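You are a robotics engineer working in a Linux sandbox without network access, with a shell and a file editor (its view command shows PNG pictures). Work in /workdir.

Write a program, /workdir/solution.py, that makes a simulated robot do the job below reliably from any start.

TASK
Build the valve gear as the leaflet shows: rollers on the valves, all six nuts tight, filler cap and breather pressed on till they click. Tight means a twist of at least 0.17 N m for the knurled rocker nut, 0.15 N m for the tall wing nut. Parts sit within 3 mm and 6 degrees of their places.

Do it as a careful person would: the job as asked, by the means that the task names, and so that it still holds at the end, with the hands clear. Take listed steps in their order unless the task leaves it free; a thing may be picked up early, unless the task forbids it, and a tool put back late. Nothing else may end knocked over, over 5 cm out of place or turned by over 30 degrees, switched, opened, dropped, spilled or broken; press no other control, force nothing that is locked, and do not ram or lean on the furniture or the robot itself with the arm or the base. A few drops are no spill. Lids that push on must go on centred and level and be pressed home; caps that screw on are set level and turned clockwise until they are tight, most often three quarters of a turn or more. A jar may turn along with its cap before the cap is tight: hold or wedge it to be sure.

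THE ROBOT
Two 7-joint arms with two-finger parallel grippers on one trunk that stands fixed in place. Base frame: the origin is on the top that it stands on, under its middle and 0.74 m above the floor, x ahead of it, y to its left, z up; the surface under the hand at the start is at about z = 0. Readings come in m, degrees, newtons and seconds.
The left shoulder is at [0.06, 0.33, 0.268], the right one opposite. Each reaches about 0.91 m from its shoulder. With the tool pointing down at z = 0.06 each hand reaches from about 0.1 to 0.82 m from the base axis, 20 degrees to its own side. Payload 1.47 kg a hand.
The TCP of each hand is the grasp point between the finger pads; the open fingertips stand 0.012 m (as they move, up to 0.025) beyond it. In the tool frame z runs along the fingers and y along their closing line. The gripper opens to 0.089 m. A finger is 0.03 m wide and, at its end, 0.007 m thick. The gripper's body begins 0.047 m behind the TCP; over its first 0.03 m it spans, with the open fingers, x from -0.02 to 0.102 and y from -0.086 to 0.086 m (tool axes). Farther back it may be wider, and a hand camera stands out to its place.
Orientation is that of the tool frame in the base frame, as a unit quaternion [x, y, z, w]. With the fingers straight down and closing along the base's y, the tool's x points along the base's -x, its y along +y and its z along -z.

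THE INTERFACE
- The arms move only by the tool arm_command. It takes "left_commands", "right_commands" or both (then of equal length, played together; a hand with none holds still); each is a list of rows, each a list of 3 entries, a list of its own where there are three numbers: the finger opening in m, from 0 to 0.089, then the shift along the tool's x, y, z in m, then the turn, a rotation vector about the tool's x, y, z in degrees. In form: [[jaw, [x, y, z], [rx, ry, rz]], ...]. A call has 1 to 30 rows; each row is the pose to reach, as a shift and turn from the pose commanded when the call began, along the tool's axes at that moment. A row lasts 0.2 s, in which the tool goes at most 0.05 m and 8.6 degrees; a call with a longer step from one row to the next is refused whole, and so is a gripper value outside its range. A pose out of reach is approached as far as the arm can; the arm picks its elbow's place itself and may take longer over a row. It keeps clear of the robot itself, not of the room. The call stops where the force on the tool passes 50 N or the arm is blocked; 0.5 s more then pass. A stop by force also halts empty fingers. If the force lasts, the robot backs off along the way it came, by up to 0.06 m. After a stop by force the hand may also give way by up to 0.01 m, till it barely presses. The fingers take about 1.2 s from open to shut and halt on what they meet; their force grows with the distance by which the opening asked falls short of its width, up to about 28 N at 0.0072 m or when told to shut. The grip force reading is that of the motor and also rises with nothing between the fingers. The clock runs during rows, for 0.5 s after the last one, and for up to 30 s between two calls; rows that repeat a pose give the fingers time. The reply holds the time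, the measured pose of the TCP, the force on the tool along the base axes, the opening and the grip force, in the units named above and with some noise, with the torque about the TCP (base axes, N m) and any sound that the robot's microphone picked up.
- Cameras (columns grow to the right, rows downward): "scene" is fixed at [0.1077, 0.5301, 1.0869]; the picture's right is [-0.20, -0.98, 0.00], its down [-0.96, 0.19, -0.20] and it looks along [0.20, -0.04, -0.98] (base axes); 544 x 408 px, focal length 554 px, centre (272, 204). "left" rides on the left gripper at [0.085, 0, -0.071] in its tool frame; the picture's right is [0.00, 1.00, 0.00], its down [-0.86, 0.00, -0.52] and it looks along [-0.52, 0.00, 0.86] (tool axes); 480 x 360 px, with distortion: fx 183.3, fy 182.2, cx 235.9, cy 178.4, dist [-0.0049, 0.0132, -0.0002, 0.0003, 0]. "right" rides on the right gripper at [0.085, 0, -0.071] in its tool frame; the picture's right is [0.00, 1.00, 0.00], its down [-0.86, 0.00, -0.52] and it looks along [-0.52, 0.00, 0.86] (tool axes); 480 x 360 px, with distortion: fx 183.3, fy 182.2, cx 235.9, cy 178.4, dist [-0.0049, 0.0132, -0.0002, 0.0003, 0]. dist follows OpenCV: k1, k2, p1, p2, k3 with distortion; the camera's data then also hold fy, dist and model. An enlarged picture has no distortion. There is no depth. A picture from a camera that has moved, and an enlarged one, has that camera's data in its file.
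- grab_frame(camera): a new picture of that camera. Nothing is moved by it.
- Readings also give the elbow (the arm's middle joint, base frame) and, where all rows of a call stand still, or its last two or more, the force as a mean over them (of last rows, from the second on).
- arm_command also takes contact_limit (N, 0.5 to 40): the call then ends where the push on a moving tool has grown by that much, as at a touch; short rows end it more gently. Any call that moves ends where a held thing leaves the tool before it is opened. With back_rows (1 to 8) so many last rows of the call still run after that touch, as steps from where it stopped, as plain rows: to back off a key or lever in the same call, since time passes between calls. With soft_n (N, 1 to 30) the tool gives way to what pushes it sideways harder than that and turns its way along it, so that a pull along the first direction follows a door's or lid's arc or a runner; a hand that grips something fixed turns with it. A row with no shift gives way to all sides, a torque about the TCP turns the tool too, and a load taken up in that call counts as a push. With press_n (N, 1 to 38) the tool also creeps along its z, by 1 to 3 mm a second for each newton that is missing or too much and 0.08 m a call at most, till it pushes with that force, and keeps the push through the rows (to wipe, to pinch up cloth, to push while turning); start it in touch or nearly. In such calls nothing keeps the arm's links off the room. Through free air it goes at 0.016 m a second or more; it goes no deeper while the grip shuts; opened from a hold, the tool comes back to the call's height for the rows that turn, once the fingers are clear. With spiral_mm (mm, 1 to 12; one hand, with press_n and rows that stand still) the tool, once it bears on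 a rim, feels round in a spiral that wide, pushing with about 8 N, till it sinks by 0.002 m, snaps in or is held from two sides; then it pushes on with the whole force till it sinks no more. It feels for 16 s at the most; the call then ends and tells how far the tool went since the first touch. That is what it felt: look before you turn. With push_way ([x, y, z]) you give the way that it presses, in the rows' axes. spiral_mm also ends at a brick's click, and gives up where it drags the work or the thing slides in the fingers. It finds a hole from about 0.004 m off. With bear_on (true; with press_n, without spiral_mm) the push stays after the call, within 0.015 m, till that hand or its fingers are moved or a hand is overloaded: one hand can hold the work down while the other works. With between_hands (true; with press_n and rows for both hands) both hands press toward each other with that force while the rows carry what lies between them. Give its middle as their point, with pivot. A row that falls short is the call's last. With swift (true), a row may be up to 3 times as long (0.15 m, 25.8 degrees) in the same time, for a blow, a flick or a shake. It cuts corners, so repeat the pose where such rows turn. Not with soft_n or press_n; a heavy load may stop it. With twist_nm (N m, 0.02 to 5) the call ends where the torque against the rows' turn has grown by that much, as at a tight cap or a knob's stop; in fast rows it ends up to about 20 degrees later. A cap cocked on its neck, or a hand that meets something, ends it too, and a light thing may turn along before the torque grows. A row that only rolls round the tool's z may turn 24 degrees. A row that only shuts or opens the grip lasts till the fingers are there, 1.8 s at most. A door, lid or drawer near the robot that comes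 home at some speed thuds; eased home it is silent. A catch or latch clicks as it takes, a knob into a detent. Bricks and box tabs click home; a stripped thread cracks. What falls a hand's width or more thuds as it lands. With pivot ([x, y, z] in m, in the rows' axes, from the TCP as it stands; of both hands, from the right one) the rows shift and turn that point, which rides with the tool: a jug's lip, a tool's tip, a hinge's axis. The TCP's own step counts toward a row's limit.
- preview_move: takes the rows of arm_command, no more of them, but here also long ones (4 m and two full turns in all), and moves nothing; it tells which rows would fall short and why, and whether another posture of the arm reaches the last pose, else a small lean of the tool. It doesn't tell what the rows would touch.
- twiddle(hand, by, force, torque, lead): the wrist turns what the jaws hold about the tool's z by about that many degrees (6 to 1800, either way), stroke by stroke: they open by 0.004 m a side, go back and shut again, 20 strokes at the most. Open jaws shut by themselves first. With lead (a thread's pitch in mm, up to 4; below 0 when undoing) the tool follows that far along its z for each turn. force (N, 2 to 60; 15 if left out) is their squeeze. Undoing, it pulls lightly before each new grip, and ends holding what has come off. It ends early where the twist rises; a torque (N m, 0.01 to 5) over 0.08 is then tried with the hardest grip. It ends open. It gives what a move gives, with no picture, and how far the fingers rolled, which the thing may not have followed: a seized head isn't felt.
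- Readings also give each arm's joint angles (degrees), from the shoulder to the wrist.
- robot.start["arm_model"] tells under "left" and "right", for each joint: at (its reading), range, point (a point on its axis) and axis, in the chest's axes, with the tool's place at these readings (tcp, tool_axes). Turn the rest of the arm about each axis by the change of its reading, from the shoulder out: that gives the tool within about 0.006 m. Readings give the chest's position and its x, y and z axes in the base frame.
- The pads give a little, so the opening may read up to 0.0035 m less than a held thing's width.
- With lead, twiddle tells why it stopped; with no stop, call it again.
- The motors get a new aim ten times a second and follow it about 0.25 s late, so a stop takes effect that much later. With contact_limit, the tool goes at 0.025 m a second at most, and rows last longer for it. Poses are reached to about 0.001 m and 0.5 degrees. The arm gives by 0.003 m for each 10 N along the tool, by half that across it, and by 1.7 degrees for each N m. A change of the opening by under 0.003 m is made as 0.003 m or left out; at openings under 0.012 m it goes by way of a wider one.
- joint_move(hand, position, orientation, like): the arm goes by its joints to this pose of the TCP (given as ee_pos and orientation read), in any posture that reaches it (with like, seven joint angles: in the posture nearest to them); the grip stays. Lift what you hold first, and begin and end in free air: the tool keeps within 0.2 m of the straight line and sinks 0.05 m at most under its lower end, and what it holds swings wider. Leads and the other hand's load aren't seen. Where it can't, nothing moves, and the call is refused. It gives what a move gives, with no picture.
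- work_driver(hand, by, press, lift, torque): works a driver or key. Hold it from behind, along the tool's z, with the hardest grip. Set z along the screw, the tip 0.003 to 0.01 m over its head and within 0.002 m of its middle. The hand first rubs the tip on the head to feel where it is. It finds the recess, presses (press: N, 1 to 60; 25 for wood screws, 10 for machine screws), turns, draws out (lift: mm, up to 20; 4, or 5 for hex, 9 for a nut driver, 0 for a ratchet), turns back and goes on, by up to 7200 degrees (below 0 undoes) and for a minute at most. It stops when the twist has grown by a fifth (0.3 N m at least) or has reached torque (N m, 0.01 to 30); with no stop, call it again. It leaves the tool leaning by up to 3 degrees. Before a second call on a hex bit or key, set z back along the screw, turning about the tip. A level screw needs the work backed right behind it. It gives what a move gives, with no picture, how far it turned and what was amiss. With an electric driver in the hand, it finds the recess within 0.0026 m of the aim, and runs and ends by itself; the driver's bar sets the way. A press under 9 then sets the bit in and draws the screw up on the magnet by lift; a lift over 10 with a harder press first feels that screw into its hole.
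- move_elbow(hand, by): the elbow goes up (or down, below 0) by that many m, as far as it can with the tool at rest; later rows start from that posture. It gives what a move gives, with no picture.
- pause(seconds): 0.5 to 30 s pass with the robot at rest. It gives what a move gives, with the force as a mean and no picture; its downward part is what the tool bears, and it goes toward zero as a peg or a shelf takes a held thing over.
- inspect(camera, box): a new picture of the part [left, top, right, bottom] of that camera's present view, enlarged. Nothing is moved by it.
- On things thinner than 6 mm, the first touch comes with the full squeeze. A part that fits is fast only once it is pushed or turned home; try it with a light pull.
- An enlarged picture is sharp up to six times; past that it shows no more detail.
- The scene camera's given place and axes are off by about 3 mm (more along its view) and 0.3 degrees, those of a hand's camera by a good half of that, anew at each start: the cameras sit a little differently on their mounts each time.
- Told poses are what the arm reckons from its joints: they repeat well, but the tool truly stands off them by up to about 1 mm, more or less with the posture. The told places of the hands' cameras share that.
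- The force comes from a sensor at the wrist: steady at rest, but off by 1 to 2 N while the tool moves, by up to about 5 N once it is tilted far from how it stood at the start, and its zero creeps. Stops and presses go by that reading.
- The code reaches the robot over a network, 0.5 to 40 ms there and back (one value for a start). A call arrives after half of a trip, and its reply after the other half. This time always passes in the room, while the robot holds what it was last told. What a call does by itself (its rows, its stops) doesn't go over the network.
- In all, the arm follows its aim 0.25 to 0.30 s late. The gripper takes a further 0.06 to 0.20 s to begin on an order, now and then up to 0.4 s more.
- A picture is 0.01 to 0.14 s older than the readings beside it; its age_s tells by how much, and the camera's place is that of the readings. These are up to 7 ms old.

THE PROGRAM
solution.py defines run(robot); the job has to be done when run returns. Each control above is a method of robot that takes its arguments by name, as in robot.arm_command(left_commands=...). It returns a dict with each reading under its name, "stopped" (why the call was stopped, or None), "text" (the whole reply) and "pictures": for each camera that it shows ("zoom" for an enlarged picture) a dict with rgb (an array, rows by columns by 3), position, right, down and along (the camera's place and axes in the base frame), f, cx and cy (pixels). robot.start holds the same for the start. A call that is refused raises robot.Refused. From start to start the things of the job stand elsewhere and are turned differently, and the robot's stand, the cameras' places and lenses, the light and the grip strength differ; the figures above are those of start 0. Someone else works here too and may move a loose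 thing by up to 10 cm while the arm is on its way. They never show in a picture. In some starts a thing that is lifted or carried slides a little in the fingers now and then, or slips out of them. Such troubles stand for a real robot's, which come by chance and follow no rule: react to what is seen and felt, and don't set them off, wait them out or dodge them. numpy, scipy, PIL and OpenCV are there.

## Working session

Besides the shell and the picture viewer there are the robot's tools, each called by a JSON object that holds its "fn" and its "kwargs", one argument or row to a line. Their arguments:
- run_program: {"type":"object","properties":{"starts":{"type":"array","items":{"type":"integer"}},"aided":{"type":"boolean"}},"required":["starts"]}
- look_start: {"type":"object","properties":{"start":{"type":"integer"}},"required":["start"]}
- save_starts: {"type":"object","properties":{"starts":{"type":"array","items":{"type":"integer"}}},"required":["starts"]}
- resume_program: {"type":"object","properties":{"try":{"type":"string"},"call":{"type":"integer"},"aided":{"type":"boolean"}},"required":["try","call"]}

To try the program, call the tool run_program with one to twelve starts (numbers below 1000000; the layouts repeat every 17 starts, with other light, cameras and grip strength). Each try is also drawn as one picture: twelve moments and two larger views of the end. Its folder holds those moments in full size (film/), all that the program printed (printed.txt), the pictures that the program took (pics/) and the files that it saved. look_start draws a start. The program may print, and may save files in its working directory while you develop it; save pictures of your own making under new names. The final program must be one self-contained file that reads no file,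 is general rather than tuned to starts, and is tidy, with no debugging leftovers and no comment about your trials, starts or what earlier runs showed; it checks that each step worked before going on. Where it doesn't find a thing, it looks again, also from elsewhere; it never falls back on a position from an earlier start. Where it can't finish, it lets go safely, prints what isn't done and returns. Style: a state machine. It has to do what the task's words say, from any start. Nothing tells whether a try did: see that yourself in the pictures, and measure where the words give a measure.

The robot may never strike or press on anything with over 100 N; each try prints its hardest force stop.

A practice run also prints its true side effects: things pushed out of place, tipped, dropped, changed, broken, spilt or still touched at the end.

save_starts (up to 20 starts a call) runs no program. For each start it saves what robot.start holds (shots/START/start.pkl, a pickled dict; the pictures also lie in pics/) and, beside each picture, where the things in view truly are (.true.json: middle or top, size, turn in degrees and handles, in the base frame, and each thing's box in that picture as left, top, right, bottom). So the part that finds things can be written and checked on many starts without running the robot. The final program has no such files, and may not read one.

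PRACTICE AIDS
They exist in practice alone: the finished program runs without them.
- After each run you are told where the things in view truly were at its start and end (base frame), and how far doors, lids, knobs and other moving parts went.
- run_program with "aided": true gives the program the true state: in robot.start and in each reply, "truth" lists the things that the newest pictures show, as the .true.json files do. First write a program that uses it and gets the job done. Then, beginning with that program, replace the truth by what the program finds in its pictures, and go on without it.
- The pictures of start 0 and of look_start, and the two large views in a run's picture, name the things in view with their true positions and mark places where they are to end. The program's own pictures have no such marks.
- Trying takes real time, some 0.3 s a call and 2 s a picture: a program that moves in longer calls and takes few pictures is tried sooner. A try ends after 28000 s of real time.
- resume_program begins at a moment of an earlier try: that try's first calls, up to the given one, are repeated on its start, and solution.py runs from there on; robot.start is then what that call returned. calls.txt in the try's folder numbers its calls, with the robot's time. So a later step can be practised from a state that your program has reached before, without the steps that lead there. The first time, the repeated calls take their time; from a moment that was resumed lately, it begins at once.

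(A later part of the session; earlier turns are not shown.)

```bash
cd /workdir; ls dev/src; wc -l dev/src/*; cat dev/src/30_tables.py
```

```text
10_math.py
15_dbg.py
20_shapes.py
30_tables.py
40_vision.py
45_bench.py
47_search.py
50_arm.py
55_moves.py
60_plan.py
70_job.py
   100 dev/src/10_math.py
    39 dev/src/15_dbg.py
   230 dev/src/20_shapes.py
   199 dev/src/30_tables.py
   253 dev/src/40_vision.py
   181 dev/src/45_bench.py
   260 dev/src/47_search.py
   152 dev/src/50_arm.py
   271 dev/src/55_moves.py
   329 dev/src/60_plan.py
   633 dev/src/70_job.py
  2647 total


# ---------------------------------------------------------------- the things of the job (millimetres)
# A part's frame has its origin in the middle of its underside and z up as it is fitted.
# The station's frame is the head's: on the bench under its middle, the pushrods towards +x.

VALVES = (-60, -20, 20, 60)
END_STUDS = (-96, 96)
NUT_PITCH, NUT_THREAD, WING_PITCH = 1.25 * MM, 8 * MM, 1.0 * MM

ROD = Shape([drum(0, 0, 8, (4, 66), "steel"), drum(0, 0, 6.7, (1.1, 68.9), "steel"), drum(0, 0, 3.9, (0, 70), "steel")])
GUIDE = Shape([slab(0, 0, 16, 58, (0, 10), "cream", 4.2)],
              [(0, y, z, 9, side) for y in (-20, 20) for z, side in ((0, -1), (10, 1))])
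ROCKER = Shape([block((-21, 30.5), (-7.5, 7.5), (6.2, 16), "gold", 2.5),
                *(block((-9.5, 9.5), (s * 7.5, s * 10.2), (0, 16), "gold") for s in (-1, 1)),
                *(block((-29.5, -21), (s * 4.5, s * 7.5), (6.8, 15.3), "gold") for s in (-1, 1)),
                moved(shift(-25 * MM, 0, 11 * MM) @ turn(X, 90), drum(0, 0, 10, (-4.3, 4.3), "steel")),
                drum(25, 0, 8.2, (16, 19), "black")],
               [(0, 0, 16, 8.6, 1), (0, 0, 6.2, 8.6, -1)])
NUT = Shape([drum(0, 0, 22, (4, 14.8), "black"), drum(0, 0, 13.5, (0, 4), "black")],
            [(0, 0, 14.8, 9.3, 1), (0, 0, 0, 9, -1)], 1.2)
GASKET = Shape([*(block((s * 38.8, s * 47), (-76, 76), (0, 4), "cork") for s in (-1, 1)),
                *(block((-47, 47), (s * 76, s * 106), (0, 4), "cork") for s in (-1, 1))],
               [(0, y, z, 7, side) for y in END_STUDS for z, side in ((0, -1), (4, 1))], 2.5)
COVER = Shape([*(block((-47, 47), (s * 76.3, s * 106), (0, 4.4), "red") for s in (-1, 1)),
               *(block((s * 39.5, s * 47), (-76.3, 76.3), (0, 4.4), "red") for s in (-1, 1)),
               slab(0, 0, 84, 158, (5, 62), "clear"),
               *(block((s * 38, s * 43), (-79.8, 79.8), (59, 61.3), "red") for s in (-1, 1)),
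               *(block((-38, 38), (s * 74.5, s * 79.8), (59, 61.3), "red") for s in (-1, 1)),
               drum(0, 0, 27.6, (63, 84.3), "red"),
               drum(0, -52, 19.7, (62, 64), "red"), drum(0, -52, 11.6, (64, 74.2), "red")],
              [(0, y, 4.4, 7, 1) for y in END_STUDS] + [(0, 0, 84.3, 20, 1)], 2.5)
WING_NUT = Shape([drum(0, 0, 14, (0, 22.5), "steel"), drum(0, 0, 9.8, (22.5, 65), "steel"),
                  slab(0, 0, 37.5, 7.7, (65, 77), "steel", 2.5)])
CAP = Shape([drum(0, 0, 37.4, (1.5, 14.7), "yellow"), drum(0, 0, 34, (0, 1.5), "yellow")], [(0, 0, 0, 28, -1)])
BREATHER = Shape([drum(0, 0, 18.2, (0, 12), "black"), drum(0, 0, 27, (12, 28.4), "blue"),
                  drum(0, 0, 28.4, (28.4, 30.4), "steel"), drum(0, 0, 23.8, (32, 32.5), "steel")])

HEAD = Shape([slab(0, 0, 125, 233, (0, 5.5), "dark", 6), slab(0, 0, 96, 214, (5.5, 42.5), "dark", 8),
              slab(0, 0, 96, 214, (42.5, 50), "cream", 8),
              *(slab(0, y, 14.7, 14.7, (50, 83.8), "steel") for y in VALVES),
              *(drum(0, y, 8, (83.8, 106), "steel") for y in VALVES),
              *(drum(-25, y, 19.3, (50, 77), "blue") for y in VALVES),
              *(drum(-25, y, 21, (77, 79), "black") for y in VALVES),
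              *(drum(-25, y, 6.5, (79, 83.2), "steel") for y in VALVES),
              *(drum(0, y, 5.6, (50, 74.3), "steel") for y in END_STUDS)],
             [(25, y, 50, 8.4, 1) for y in VALVES], 2.5)
HOLDER = Shape([slab(0, -222, 124, 156, (0, 22), "dark", 4)], step=3)
TRAY = Shape([slab(5.5, 221.7, 139, 155.5, (0, 4), "dark", 4),
              *(slab(37.2, 222 + y, 53.7, 14.2, (4, 13.7), "cream") for y in VALVES),
              *(drum(37.2, 222 + y, 6.2, (13.7, 21), "steel") for y in VALVES),
              *(drum(-34, 222 + y, 6.2, (4, 11), "steel") for y in VALVES)], step=2.5)
RACK = Shape([slab(160.2, 185, 107.5, 223.5, (0, 4), "dark", 4),
              *(slab(160.2, 186 + y, 104.5, 10.5, (4, 11.5), "cream") for y in (-86, 86)),
              *(drum(160.2, 186 + y, 5.2, (4, 18), "steel") for y in END_STUDS)], step=2.5)
STATION = Shape(HEAD.list + HOLDER.list + TRAY.list, step=4)
LEAFLET = Shape([moved(turn(Y, 25), block((0, 6), (-219, 219), heights, "cream"))
                 for heights in ((0, 30), (30, 60), (60, 110), (110, 190), (190, 310))], step=10)
NEIGHBOURS = Shape([block((-70, 230), (-1100, -350), (0, 60), "dark"),
                    *(moved(shift(0.235, -0.72) @ turn(Y, 25), block((0, 6), (-380, 380), heights, "cream"))
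                      for heights in ((0, 110), (110, 310)))], step=15)
BENCH_TOP = ((-0.34, -0.322), (0.36, 0.353))  # the corners (m) of this station's share of the bench
WALL = shift(0.41)


@dataclass(eq=False)
class Grip:
    """Where the pads can pinch a part (mm): the middle of the closing line, the width there, the turns that take y
    to that line, and how far the fingertips may reach past it. A grip that costs 1 only serves to move the part."""
    middle: tuple
    width: float
    ways: list
    depth: float
    cost: float = 0.0


@dataclass(eq=False)
class Kind:
    """A kind of part and how it is fitted."""
    name: str
    shape: Shape
    tint: str
    seats: list  # where such parts are fitted, in the station's frame
    entry: float  # how high above its seat it meets the rim of its hole or the tip of its stud
    grips: list
    rests: list  # the ways it can lie
    leans: tuple  # by how many degrees it may lean on something
    twins: tuple = ()  # turns that leave it as it was
    is_round: bool = False
    homes: list = field(default_factory=list)  # where such parts stand ready, if they have a stand
    slant: float = 0.0  # how far the tool may lean from the part's axis while fitting it
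    fall: float = 0.0  # how far above its seat the fingers have to let go
    rolls: tuple = (0,)  # by how many degrees it may tip between the pads
    leeway: int = 0  # the gap (mm) that the open fingers keep from other things at the seat
    plain: float = 0.5  # the share of its edges that show when it is there
    plain_fallen: float = 0.5  # the same when it lies on its side
    fastening: str = ""
    torque: float = 0.0

    @property
    def is_small(self):
        return self.shape.reach < 0.05

    @property
    def spins(self):
        """Whether it may be fitted turned any way about its own axis."""
        return self.is_round or self.torque > 0


def places(x, ys, z):
    return [shift(x * MM, y * MM, z * MM) for y in ys]


UPRIGHT, ON_SIDE, OTHER_SIDE, OVERTURNED = (turn(X, a) for a in (0, 90, -90, 180))
HALF_TURN = turn(Z, 180)
ANY_WAY, EITHER_WAY = [UPRIGHT, ON_SIDE, OVERTURNED], (HALF_TURN, OVERTURNED, HALF_TURN @ OVERTURNED)
ALL_ROUND = [turn(Z, a) for a in range(0, 360, 15)]
ACROSS_X, ACROSS_Y, ACROSS_Z = ALL_ROUND[6::12], ALL_ROUND[::12], [ON_SIDE, OTHER_SIDE]

RODS = Kind("pushrod", ROD, "steel", places(25, VALVES, 14), 0.036,
            [Grip((0, 0, z), 8, ALL_ROUND, 8) for z in (62, 8)] + [Grip((0, 0, 35), 70, ACROSS_Z, 3.5, 1)],
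            [ON_SIDE], (10, 20), (OVERTURNED,), True,
            homes=places(36, (-281, -241, -201, -161), 4), slant=57, plain=0.35, plain_fallen=0.58)
GUIDES = Kind("pushrod guide", GUIDE, "cream", places(25, (-40, 40), 50), 0.034,
              [Grip((0, 0, 5), 58, ACROSS_Y, 3), Grip((0, 0, 5), 16, ACROSS_X, 3, 0.5),
               Grip((0, 0, 5), 10, ACROSS_Z, 6, 1)], [UPRIGHT, turn(Y, 90)], (18,), EITHER_WAY, slant=23)
ROCKERS = Kind("rocker", ROCKER, "gold", places(0, VALVES, 77.8), 0.0232,
               [Grip((0, 0, 10), 20.4, ACROSS_Y, 6), Grip((0.5, 0, 11), 60, ACROSS_X, 7, 1),
                Grip((0, 0, 11), 15, ACROSS_Y, 7, 1), Grip((0, 0, 8), 16, ACROSS_Z, 7, 1)],
               ANY_WAY + [OTHER_SIDE], (18,), slant=34)
NUTS = Kind("knurled nut", NUT, "black", places(0, VALVES, 94), 0.013,
            [Grip((0, 0, 9.5), 22, ALL_ROUND, 3.5), Grip((0, 0, 7.4), 14.8, ACROSS_Z, 7, 1)],
            ANY_WAY, (20, 40), is_round=True, fastening="twiddle", torque=0.17)
GASKETS = Kind("gasket", GASKET, "cork", places(0, [0], 50), 0.025,
               [Grip((x, 0, 2), 8.2, ACROSS_X, 3) for x in (-42.9, 42.9)], [UPRIGHT], (8, 20), EITHER_WAY,
               fall=0.016, rolls=(0, -6, 6, -13, 13, -21, 21), leeway=-2, plain=0.47)
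COVERS = Kind("cover", COVER, "red", places(0, [0], 54), 0.021,
              [Grip((0, 0, 76), 27.6, ALL_ROUND, 8)], [UPRIGHT], (8,), slant=12, plain=0.4)
WING_NUTS = Kind("wing nut", WING_NUT, "steel", places(0, END_STUDS, 58.4), 0.0166,
                 [Grip((0, 0, 73), 7.7, ACROSS_Y, 7), Grip((0, 0, 40), 9.8, ALL_ROUND, 7, 1),
                  Grip((0, 0, 14), 14, ALL_ROUND, 7, 1), Grip((0, 0, 38.5), 77, ACROSS_Z, 5, 1)],
                 [UPRIGHT, ON_SIDE], (10, 20), (HALF_TURN,), homes=places(-36, (-276, -166), 22),
                 plain=0.35, plain_fallen=0.48, fastening="strokes", torque=0.15)
BREATHERS = Kind("breather", BREATHER, "cream", places(0, [-52], 118.4), 0.011,
                 [Grip((0, 0, 23), 27, ALL_ROUND, 8), Grip((0, 0, 16.25), 32.5, ACROSS_Z, 7, 1)],
                 ANY_WAY, (15, 30), is_round=True, fastening="press")
CAPS = Kind("filler cap", CAP, "yellow", places(0, [0], 130.4), 0.009,
            [Grip((0, 0, 8.5), 37.4, ALL_ROUND, 5), Grip((0, 0, 7.75), 15.5, ACROSS_Z, 9, 1)],
            ANY_WAY, (15,), is_round=True, fastening="press")
LEAFLET_ORDER = (RODS, GUIDES, ROCKERS, NUTS, GASKETS, COVERS, WING_NUTS, BREATHERS, CAPS)


# ---------------------------------------------------------------- the gripper (tool frame)

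CAMERA = pose((0.085, 0, -0.071), spin(Y * -31.2) @ spin(Z * 90))
WIDEST = 0.089


def fingertip(opening):
    """How far the fingertips stand beyond the TCP."""
    return np.sqrt(0.055 ** 2 - (opening / 2 - 0.009) ** 2) - 0.03


def strut(a, b, width, thickness):
    """A link of the gripper between two points (y, z)."""
    (ya, za), (yb, zb) = a, b
    lean = np.degrees(np.arctan2(ya - yb, zb - za))
    return moved(shift(0, ya * MM, za * MM) @ turn(X, lean),
                 slab(0, 0, width, thickness, (-4, span(a, b) + 4), "black"))


@lru_cache(maxsize=None)
def gripper(opening_mm, shut_to_mm=None):
    """The gripper's solids; with shut_to_mm, all that its fingers sweep while they shut that far."""
    half, inner = opening_mm / 2, (opening_mm if shut_to_mm is None else shut_to_mm) / 2
    tip = fingertip(2 * inner * MM) / MM
    solids = [block((-24, 35), (-54, 54), (-150, -46), "steel"), block((-58, -24), (-35, 35), (-150, -78), "black"),
              drum(0, 0, 90, (-290, -150), "steel"), block((66, 103), (-20, 20), (-112, -54), "clear"),
              block((35, 70), (-20, 20), (-150, -95), "clear")]
    for s in (-1, 1):
        solids += [block((-15, 15), (s * inner, s * (half + 7)), (tip - 38, tip), "black"),
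                   block((-8, 8), (s * (half + 7), s * (half + 13.5)), (tip - 45, tip - 10), "black"),
                   strut((s * (half + 8), tip - 44), (s * (half + 44), tip - 68), 22, 16),
                   strut((s * (half + 8), tip - 44), (s * 20, -68), 26, 12)]
    return Solids.of(solids)


@lru_cache(maxsize=None)
def gripper_points(opening_mm, shut_to_mm):
    """Points (as columns) all over the gripper as it shuts, closest together on the fingers."""
    solids, points = gripper(opening_mm, shut_to_mm), []
    for frame, half in zip(solids.frames, solids.half):
        behind = max(0.0, -frame[2, 3] - 0.01)
        half = half + min(0.1 * behind, 2 * MM)
        ranges = [np.linspace(-h, h, 2 + int(2 * h / (4 * MM + 0.05 * behind))) for h in half]
        grid = np.stack(np.meshgrid(*ranges), -1).reshape(-1, 3)
        points.append(carry(frame, grid[(np.abs(grid) == half).any(1)]))
    points = np.vstack(points)
    return columns(points[solids.distance(points) < 8 * MM])
```

```bash
cd /workdir; cat dev/src/60_plan.py
```

```text
# ---------------------------------------------------------------- choosing how to take a part and put it down

STEEPEST = 58  # how far the tool may lean
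MARGINS = ((6, 3, 0.0), (4, 1, 0.4), (2, 0, 1.0))  # the gaps (mm) inside and outside the open fingers, and their cost
OFFSETS = np.array([0, -4, 4, -8, 8, -12, 12, -18, 18, -27, 27, -34, 34]) * MM  # along a grip, from its middle
PITCHES = np.array([tool_down(0, pitch) for pitch in np.arange(0, 360, 11.25)])


@dataclass
class Stance:
    """A pose of the tool at a part, the opening with which the fingers come or go, and how awkward it all is.
    For taking a part: also the tool's pose in the part's frame, the width there, and whether it suits the seat."""
    T: np.ndarray
    opening: float
    cost: float
    G: np.ndarray = None
    width: float = 0.0
    to_seat: bool = False
    doubt: float = 0.0  # the share of the cost that is the grasp's own
    bend: int = 0  # -1 if it is best taken with the wrist flipped
    pull: np.ndarray = None  # for dragging a part: the shift


def lean_of(tools):
    return np.degrees(np.arccos(np.clip(-tools[..., 2, 2], -1, 1)))


def lifted(tools, heights):
    """Tool poses raised at right angles to their closing lines, so that what is between the pads stays there."""
    up = unit(Z - tools[..., 2:3, 1] * tools[..., :3, 1])
    tools = tools.copy()
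    tools[..., :3, 3] += up * np.expand_dims(heights / up[..., 2], -1)
    return tools


def corners(shape, T):
    low, high = shape.cloud.min(0), shape.cloud.max(0)
    return carry(T, list(itertools.product(*zip(low, high))))


def likenesses(kind, T):
    """All poses in which a part stands as it does at T."""
    return [centred(kind.shape, T @ twin @ turned, carry(T, kind.shape.centre))
            for twin in (UPRIGHT, *kind.twins) for turned in (ALL_ROUND if kind.spins else [UPRIGHT])]


def tidied(kind, T):
    """The same pose with the part's z as high as its twins allow and, if it is round, its y level."""
    T = max((centred(kind.shape, T @ twin, carry(T, kind.shape.centre)) for twin in (UPRIGHT, *kind.twins)),
            key=lambda twin: round(twin[2, 2], 3))
    return T @ turn(Z, np.degrees(np.arctan2(-T[2, 1], -T[2, 0]))) if kind.is_round and abs(T[2, 2]) < 0.999 else T


def nearest_likeness(kind, target, T):
    """The pose, of those in which a part stands as at target, to which it turns least from T."""
    twins = [centred(kind.shape, target @ twin, carry(target, kind.shape.centre)) for twin in (UPRIGHT, *kind.twins)]
    if kind.spins:
        twins = [pose(twin[:3, 3], swung(T[:3, 2], twin[:3, 2])[:3, :3] @ T[:3, :3]) for twin in twins]
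    return min(twins, key=lambda twin: span(spin_of(twin @ inverse(T))))


def sits(kind, T, seat):
    """Whether a part at T is in its place."""
    seat, centre = nearest_likeness(kind, seat, T), kind.shape.centre
    return span(carry(T, centre), carry(seat, centre)) < 0.003 and span(spin_of(T @ inverse(seat))) < 6


def is_on_stud(part, seat):
    """Whether a part is a nut that is on the stud of its seat already."""
    return seat is not None and part.kind.torque > 0 and span(part.T[:2, 3], seat[:2, 3]) < 0.003 and tilt_of(part.T) < 12


def lies_on(upper, lower):
    """Whether lifting the lower part would lift the upper one."""
    cloud = carry(upper.T, upper.shape.cloud)
    return any(lower.shape.solids.at(shift(z=z) @ lower.T).distance(cloud).min() < -2 * MM for z in (0.006, 0.014, 0.03))


@lru_cache(maxsize=None)
def faces(shape, grip, way):
    """Points between the two faces that a grip pinches, and points at which the part is wider than that."""
    frame = pose(np.array(grip.middle) * MM) @ grip.ways[way]
    grid, across = carry(frame, box_of_shifts((50, 0, 50), 1)), frame[:3, 1] * MM
    within, beyond = ([shape.solids.distance(grid + side * (grip.width / 2 + more) * across) < 0 for side in (-1, 1)]
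                      for more in (-0.15, 1.3))
    return grid[within[0] & within[1]], np.vstack([grid[beyond[0] | beyond[1]][::3], 10 * Z + 10])


def bite(tools, points, width):
    """For each tool pose, how far inside the pads' outline the innermost of the points lies."""
    x, z = (tools[:, :3, k] @ points.T - (tools[:, :3, k] * tools[:, :3, 3]).sum(1)[:, None] for k in (0, 2))
    return np.minimum(0.015 - np.abs(x), fingertip(width) - z).max(1)


def grasps(part, grip, way, skew, relief):
    """Yields, for each margin, the tool poses at which the pads pinch a part one way, as deep as the things round it
    allow; the same in the frame of the part, which shutting turns by skew; their costs; and the opening."""
    frame, width = part.T @ pose(np.array(grip.middle) * MM) @ grip.ways[way], grip.width * MM
    tools = frame @ PITCHES @ shift(z=grip.depth * MM - fingertip(width))
    tools = tools[lean_of(tools) < STEEPEST]
    along = min(frame[:3, 0], frame[:3, 2], key=lambda axis: abs(axis[2]))
    pitch = np.degrees(np.arccos(np.minimum(1, np.abs(tools[:, :3, 2] @ frame[:3, :3]).max(1))))
    prior = (grip.cost + np.abs(OFFSETS)[:, None] / 0.015 + lean_of(tools) / 50 + pitch / 80 + abs(skew) / 12).ravel()
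    pivots = frame[:3, 3] + np.outer(OFFSETS, along)
    turns = np.repeat([pose(pivot) @ turn(Z, skew) @ pose(-pivot) for pivot in pivots], len(tools), 0)
    nominal = np.concatenate([pose(offset * along) @ tools for offset in OFFSETS])
    pinched, wider = (carry(part.T, points) for points in faces(part.shape, grip, way))
    i = np.nonzero(bite(nominal, pinched, width) > 2 * MM)[0]
    for clearance, leeway, cost in MARGINS:
        opening = min(round(grip.width + 2 * clearance + 0.6 * abs(skew)), 88)
        points = gripper_points(opening, round(grip.width))
        rise = np.maximum(0, relief.rise(turns[i] @ nominal[i], points, leeway) + 0.8 * MM)
        tools = lifted(nominal[i], rise)
        depth, turned = bite(tools, pinched, width), turns[i] @ tools
        inmost = ((corners(part.shape, part.T) - tools[:, None, :3, 3]) @ tools[:, :3, 2:3]).min((1, 2))
        fine = (depth > 2 * MM) & (bite(tools, wider, width) < -MM) & (inmost > -0.04)
        for height in (0.0, 0.006, 0.015):
            fine[fine] = relief.rise(lifted(turned[fine], height), points, leeway) < 0
        costs = prior[i] + cost + rise / 0.02 + 6 * np.maximum(0, 1 - depth / 0.007) ** 2
        if fine.any():
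            yield turned[fine], inverse(part.T) @ tools[fine], costs[fine], opening * MM


def settlings(part, G, width):
    """The ways to let a part go over the bench, squarely or askew, for each tool pose G in the part's frame:
    their costs, the directions in the part's frame that then point up, and the heights of its centre."""
    shape, back, angles = part.shape, -G[:, :3, 2], np.radians(np.arange(0, 85, 12))[:, None]
    own = shape.solids.hulls().reshape(-1, 3) - shape.centre
    hand = carry_all(G, gripper(round(width / MM) + 12, round(width / MM)).hulls().reshape(-1, 3)) - shape.centre
    found, urge = [], 5 * (1 + part.moves)
    for rest, twin in itertools.product(part.kind.rests, (UPRIGHT, *part.kind.twins)):
        up = np.tile((rest @ twin)[2, :3], (len(G), 1))
        up = unit(back * (1, 1, 0) + 1e-6 * X) if part.kind.is_round and abs(rest[2, 2]) < 0.5 else up
        aside = unit(back - (back * up).sum(1)[:, None] * up + 1e-6 * np.roll(up, 1, 1))
        ups = np.cos(angles) * up[:, None] + np.sin(angles) * aside[:, None]
        height, lean = -(ups @ own.T).min(2), np.degrees(np.arccos(np.clip((ups * back[:, None]).sum(2), -1, 1)))
        drop = np.maximum(0, 1.5 * MM - (ups @ hand.transpose(0, 2, 1)).min(2) - height)
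        weight = height + 0.25 * height[:, :1] * np.cos(angles.T)  # how high its weight is, to be on the safe side
        may_topple = np.cumsum(np.diff(weight, append=0) < 0, 1) * angles.T > 0
        cost = (urge * (tilt_of(rest) / 90 + 3 * may_topple) + (np.degrees(angles.T) / 24) ** 2 + drop / 0.003
                + np.abs(height - height[:, :1]) / 0.008 + lean / 100 + 100 * (lean > STEEPEST + 8))
        found.append((cost, ups, height + drop))
    return [np.concatenate(arrays, 1) for arrays in zip(*found)]


def suits_seat(kind, grip, G):
    """Which tool poses in a part's frame leave the tool upright enough to fit the part, or square where it may not lean."""
    lean = np.min([lean_of(twin @ G) for twin in (UPRIGHT, *kind.twins)], 0)
    is_square = (lean < 1) & (np.linalg.norm(G[:, :2, 3] / MM - grip.middle[:2], axis=1) < 1)
    return (grip.cost < 1) & (lean < kind.slant if kind.slant else is_square)


def easiest(arm, stances, path_of):
    """Yields the stances that the arm can take along a path of poses, the least awkward first."""
    waiting, ready = sorted(stances, key=lambda s: s.cost), []
    while waiting or ready:
        if ready and (not waiting or ready[0].cost < waiting[0].cost + 0.7):
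            yield ready.pop(0)
            continue
        batch, waiting = waiting[:32], waiting[32:]
        postures, strains = arm.chain.postures([path_of(s) for s in batch], arm.q, arm.bend)
        for s, cost, q in zip(batch, 0.7 * strains + effort(arm.q, postures, arm.bend), postures):
            s.cost, s.bend = s.cost + cost, -int(q[5] < 0)
        ready = sorted(ready + [s for s, strain in zip(batch, strains) if strain < HARD], key=lambda s: s.cost)


def first_reached(arm, stances):
    return next((s for s in itertools.islice(stances, 40) if arm.reaches(s.T, s.opening)), None)


def like_failed(bench, tools):
    """The cost of tool poses for being like those that have not worked."""
    return sum(2 * np.maximum(0, 1 - np.linalg.norm((tools - failed) * (1, 1, 1, 10), axis=(1, 2)) / 0.6)
               for failed in bench.failed_tools)


def options(arm, part, relief, to_seat):
    """For each way that the tool can point, the best stances for taking a part to its seat and to a free spot."""
    kind, best = part.kind, {}
    ways = [(grip, k) for grip in kind.grips for k, way in enumerate(grip.ways) if abs(part.T[2] @ way[:, 1]) < 0.5]
    skews = [0] if kind.is_round and abs(part.T[2, 2]) > 0.7 else [0, -15, 15, -30, 30]
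    for (grip, way), skew in itertools.product(ways, skews):
        for tools, G, costs, opening in grasps(part, grip, way, skew, relief):
            costs += 2 * np.maximum(0, 1 - arm.chain.off_foot(tools) / 0.02) ** 2
            costs += like_failed(arm.bench, tools)
            routes = {True: costs + 100 * ~(suits_seat(kind, grip, G) & (to_seat and not skew)),
                      False: costs + 3 + settlings(part, G, grip.width * MM)[0].min(1)}
            for (direct, total), i in itertools.product(routes.items(), range(len(tools))):
                key = (grip, direct, *np.round(tools[i, :3, :3], 2).ravel())
                if total[i] < (best[key].cost if key in best else 100):
                    best[key] = Stance(tools[i], opening, total[i], G[i], grip.width * MM, direct, costs[i])
    return best.values()


def at_part(arm, part, seat, *but):
    """The best stance for taking a part, as if some others were gone: straight to its seat, if one is given, or else
    to a free spot; or None."""
    relief = Relief(arm.bench.solids(part, *but))

    def serving(stances):
        ready = []
        for s in stances:
            while ready and ready[0].cost < s.cost + 0.7:
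                yield ready.pop(0)
            there = at_seat(arm, part.kind, seat, s.G, s.width, relief) if s.to_seat else s
            if there:
                s.cost, s.bend = s.cost + s.to_seat * min(0.7 * there.cost, 2.5), there.bend
                ready = sorted(ready + [s], key=lambda s: s.cost)
        yield from ready

    stances = options(arm, part, relief, seat is not None)
    return first_reached(arm, serving(easiest(arm, stances, lambda s: pick_path(part, seat, s.T))))


def pick_path(part, seat, tool):
    """The poses that taking a part leads the tool through; a nut that is on its stud is screwed on from there."""
    strokes = seat_path(part.kind, tool)[2:] if is_on_stud(part, seat) else []
    return [shift(z=0.03) @ lifted(tool, 0.015), tool, *strokes]


def seat_path(kind, tool):
    """The poses that fitting takes the tool through: over the work, down and, if it has to screw, round and up."""
    strokes = [tool @ turn(Z, a) for a in (60, 120, 180)] + [shift(z=0.03) @ tool @ HALF_TURN]
    return [shift(z=0.07) @ tool, tool] + (strokes if kind.torque else [])


def at_seat(arm, kind, seat, G, width, relief, slack=MM):
    """The best stance for fitting a part that is held at G (the tool's pose in the part's frame), or None."""
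    tools, stances = shift(z=kind.fall) @ np.array(likenesses(kind, seat)) @ G, {}
    for clearance, leeway, cost in ((2, 0, 0.9), (4, 0, 0.5), (2, 2, 0.4), (4, 2, 0.0)):
        opening = round(width / MM) + 2 * clearance
        rise = relief.rise(tools, gripper_points(opening, round(width / MM)), kind.leeway + leeway)
        costs = cost + np.maximum(0, rise) / MM
        for i in np.nonzero((rise < slack) & (lean_of(tools) < kind.slant + 4))[0]:
            if i not in stances or costs[i] < stances[i].cost:
                stances[i] = Stance(tools[i], opening * MM, costs[i])
    return next(easiest(arm, stances.values(), lambda s: seat_path(kind, s.T)), None)


def crowding(bench, part, spots):
    """How hard a part would be to take from each spot, for the things round it and the robot itself; and its room."""
    solids, spots = bench.solids(part), spots * (1, 1, 0)
    room = np.min([solids.distance(spots + height * Z) for height in (0.003, 0.06)], 0) - min(part.shape.reach, 0.05)
    to_foot, to_mast = (np.linalg.norm(spots - place, axis=1) for place in (bench.feet[0], 0))
    return ((np.maximum(0, 0.05 - room) / 0.04) ** 2 + np.maximum(0, 0.23 - to_foot) / 0.05
            + np.maximum(0, 0.22 - to_mast) / 0.05 + np.maximum(0, -spots[:, 1]) / 0.1), room


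def free_spots(bench, part, shun):
    """Places on the bare bench and their costs: best near the part and not crowded, but away from those to shun."""
    spots = carry(bench.station, box_of_shifts((200, 280, 0), 10)) * (1, 1, 0)
    costs, room = crowding(bench, part, spots)
    costs += np.linalg.norm(spots - part.centre, axis=1) / 0.4
    costs += sum(3 * np.maximum(0, 1 - np.linalg.norm(spots - place, axis=1) / 0.16) for place in shun)
    chosen, is_open = [], room > -0.01
    while len(chosen) < 24 and is_open.any():
        chosen.append(np.argmin(costs + 100 * ~is_open))
        is_open &= np.linalg.norm(spots - spots[chosen[-1]], axis=1) > 0.025
    return spots[chosen], costs[chosen]


def at_rest(arm, shun):
    """The best stance for letting the part in the fingers go over a free spot, as near to upright as may be; or None."""
    part, G, width = arm.load, inverse(arm.hold), round(arm.held_width / MM)
    relief, (spots, spot_costs) = Relief(arm.bench.solids(part)), free_spots(arm.bench, part, shun)
    (costs,), (ups,), (heights,) = settlings(part, G[None], arm.held_width)
    points, stances = np.hstack([gripper_points(width + 12, width), columns(carry(arm.hold, part.shape.cloud[::3]))]), []
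    for k in np.argsort(costs)[:12]:
        turns = [centred(part.shape, turned @ swung(ups[k], Z), (heights[k] + MM) * Z) @ G for turned in ALL_ROUND[::2]]
        tools = np.concatenate([pose(spot) @ turns for spot in spots])
        total = costs[k] + np.repeat(spot_costs, len(turns)) + like_failed(arm.bench, tools)
        stances += [Stance(tools[i], (width + 12) * MM, total[i]) for i in np.nonzero(relief.rise(tools, points, 8) < 0)[0]]
    return first_reached(arm, easiest(arm, stances, lambda s: [shift(z=0.06) @ s.T, s.T]))


def pulls_into_open(bench, part, relief):
    """The shifts along the bench, the best first, that take a part to a less crowded place and meet nothing."""
    pulls = np.array([(bench.station @ turned)[:3, 0] * (length, length, 0) for turned in ALL_ROUND
                      for length in (0.03, 0.05, 0.08, 0.12, 0.16)])
    costs = crowding(bench, part, part.centre + np.vstack([pulls, np.zeros(3)]))[0]
    costs, found = costs[:-1] + np.linalg.norm(pulls, axis=1) / 0.15 - costs[-1], []
    for pull in pulls[np.argsort(costs)[:np.sum(costs < 0)]]:
        way = np.array([pose(share * pull) @ part.T for share in np.linspace(0, 1, 16)])
        rises = np.maximum(0, relief.rise(way, columns(part.shape.cloud), -2))
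        if (rises.max() < rises[0] + 3 * MM and bench.covers(part.centre + [pull + 0.03 * unit(pull)])[0]
                and all(angle(pull, other) > 20 for other in found)):
            found.append(pull)
    return found


def touches(count=2500):
    """Tool poses, leaning all ways, in which the shut fingertips rest on the origin; and how poor a touch each is."""
    draw = np.random.default_rng(0)
    angles = draw.normal(0, (20, 20, 14), (count, 3)) * (draw.random((count, 3)) < 0.55)
    tools = np.array([tool_down(90 * i + yaw, pitch) @ turn(X, roll) for i, (yaw, pitch, roll) in enumerate(angles)])
    tips = carry_all(tools, np.array([(x, y, fingertip(0)) for x in (-0.013, 0.013) for y in (-0.005, 0.005)]))
    is_low = tips[..., 2:] < tips[..., 2:].min(1, keepdims=True) + MM
    weights = is_low * draw.random((count, 4, 1)) ** 3
    tools[:, :3, 3] = -(tips * weights).sum(1) / weights.sum(1)
    off_middle = np.linalg.norm((tips * is_low).sum(1) / is_low.sum(1) + tools[:, :3, 3], axis=1)
    return tools, lean_of(tools) / 40 + 1 / is_low.sum((1, 2)) + off_middle / 0.012


def at_drag(arm, part):
    """The best stance for setting the shut fingertips on a part and drawing it towards the open; or None."""
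    bench, cloud, points = arm.bench, carry(part.T, part.shape.cloud), gripper_points(0, 0)
    relief, own, stances = Relief(bench.solids(part)), Relief(part.shape.solids.at(part.T)), []
    tips, priors = touches()
    for (rank, pull), ahead in itertools.product(enumerate(pulls_into_open(bench, part, relief)[:4]), (0.35, 0.7, 0, -0.6)):
        over, way = part.centre + ahead * part.shape.reach * unit(pull) + 0.03 * Z, unit(pull)
        tools = pose(cloud[np.linalg.norm(cloud - over, axis=1).argmin()], bench.station[:3, :3]) @ tips
        tools[:, 2, 3] += np.maximum(0, own.rise(tools, points, 0))
        i = np.argsort(priors)
        i = i[relief.rise(tools[i], points, 1) < -MM][:150]
        steps = np.arange(0.006, span(pull) + 0.003, 0.006)
        free, roomy = (np.array([relief.rise(pose(step * way) @ tools[i], points, leeway) < -MM for step in steps])
                       for leeway in (1, 5))
        lengths = 0.006 * free.cumprod(0).sum(0)
        costs = (priors[i] + 0.4 * rank + abs(ahead - 0.35) + 3 * (1 - lengths / span(pull)) - roomy.mean(0)
                 + 2 * np.maximum(0, 1 - arm.chain.off_foot(tools[i]) / 0.02) ** 2 + like_failed(bench, tools[i]))
        stances += [Stance(T, 0.0, cost, pull=length * way) for T, cost, length in zip(tools[i], costs, lengths)
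                    if length > 0.02]
    return first_reached(arm, easiest(arm, stances, drag_path))


def drag_path(stance):
    return [shift(z=0.05) @ stance.T, stance.T, pose(stance.pull) @ stance.T]
```

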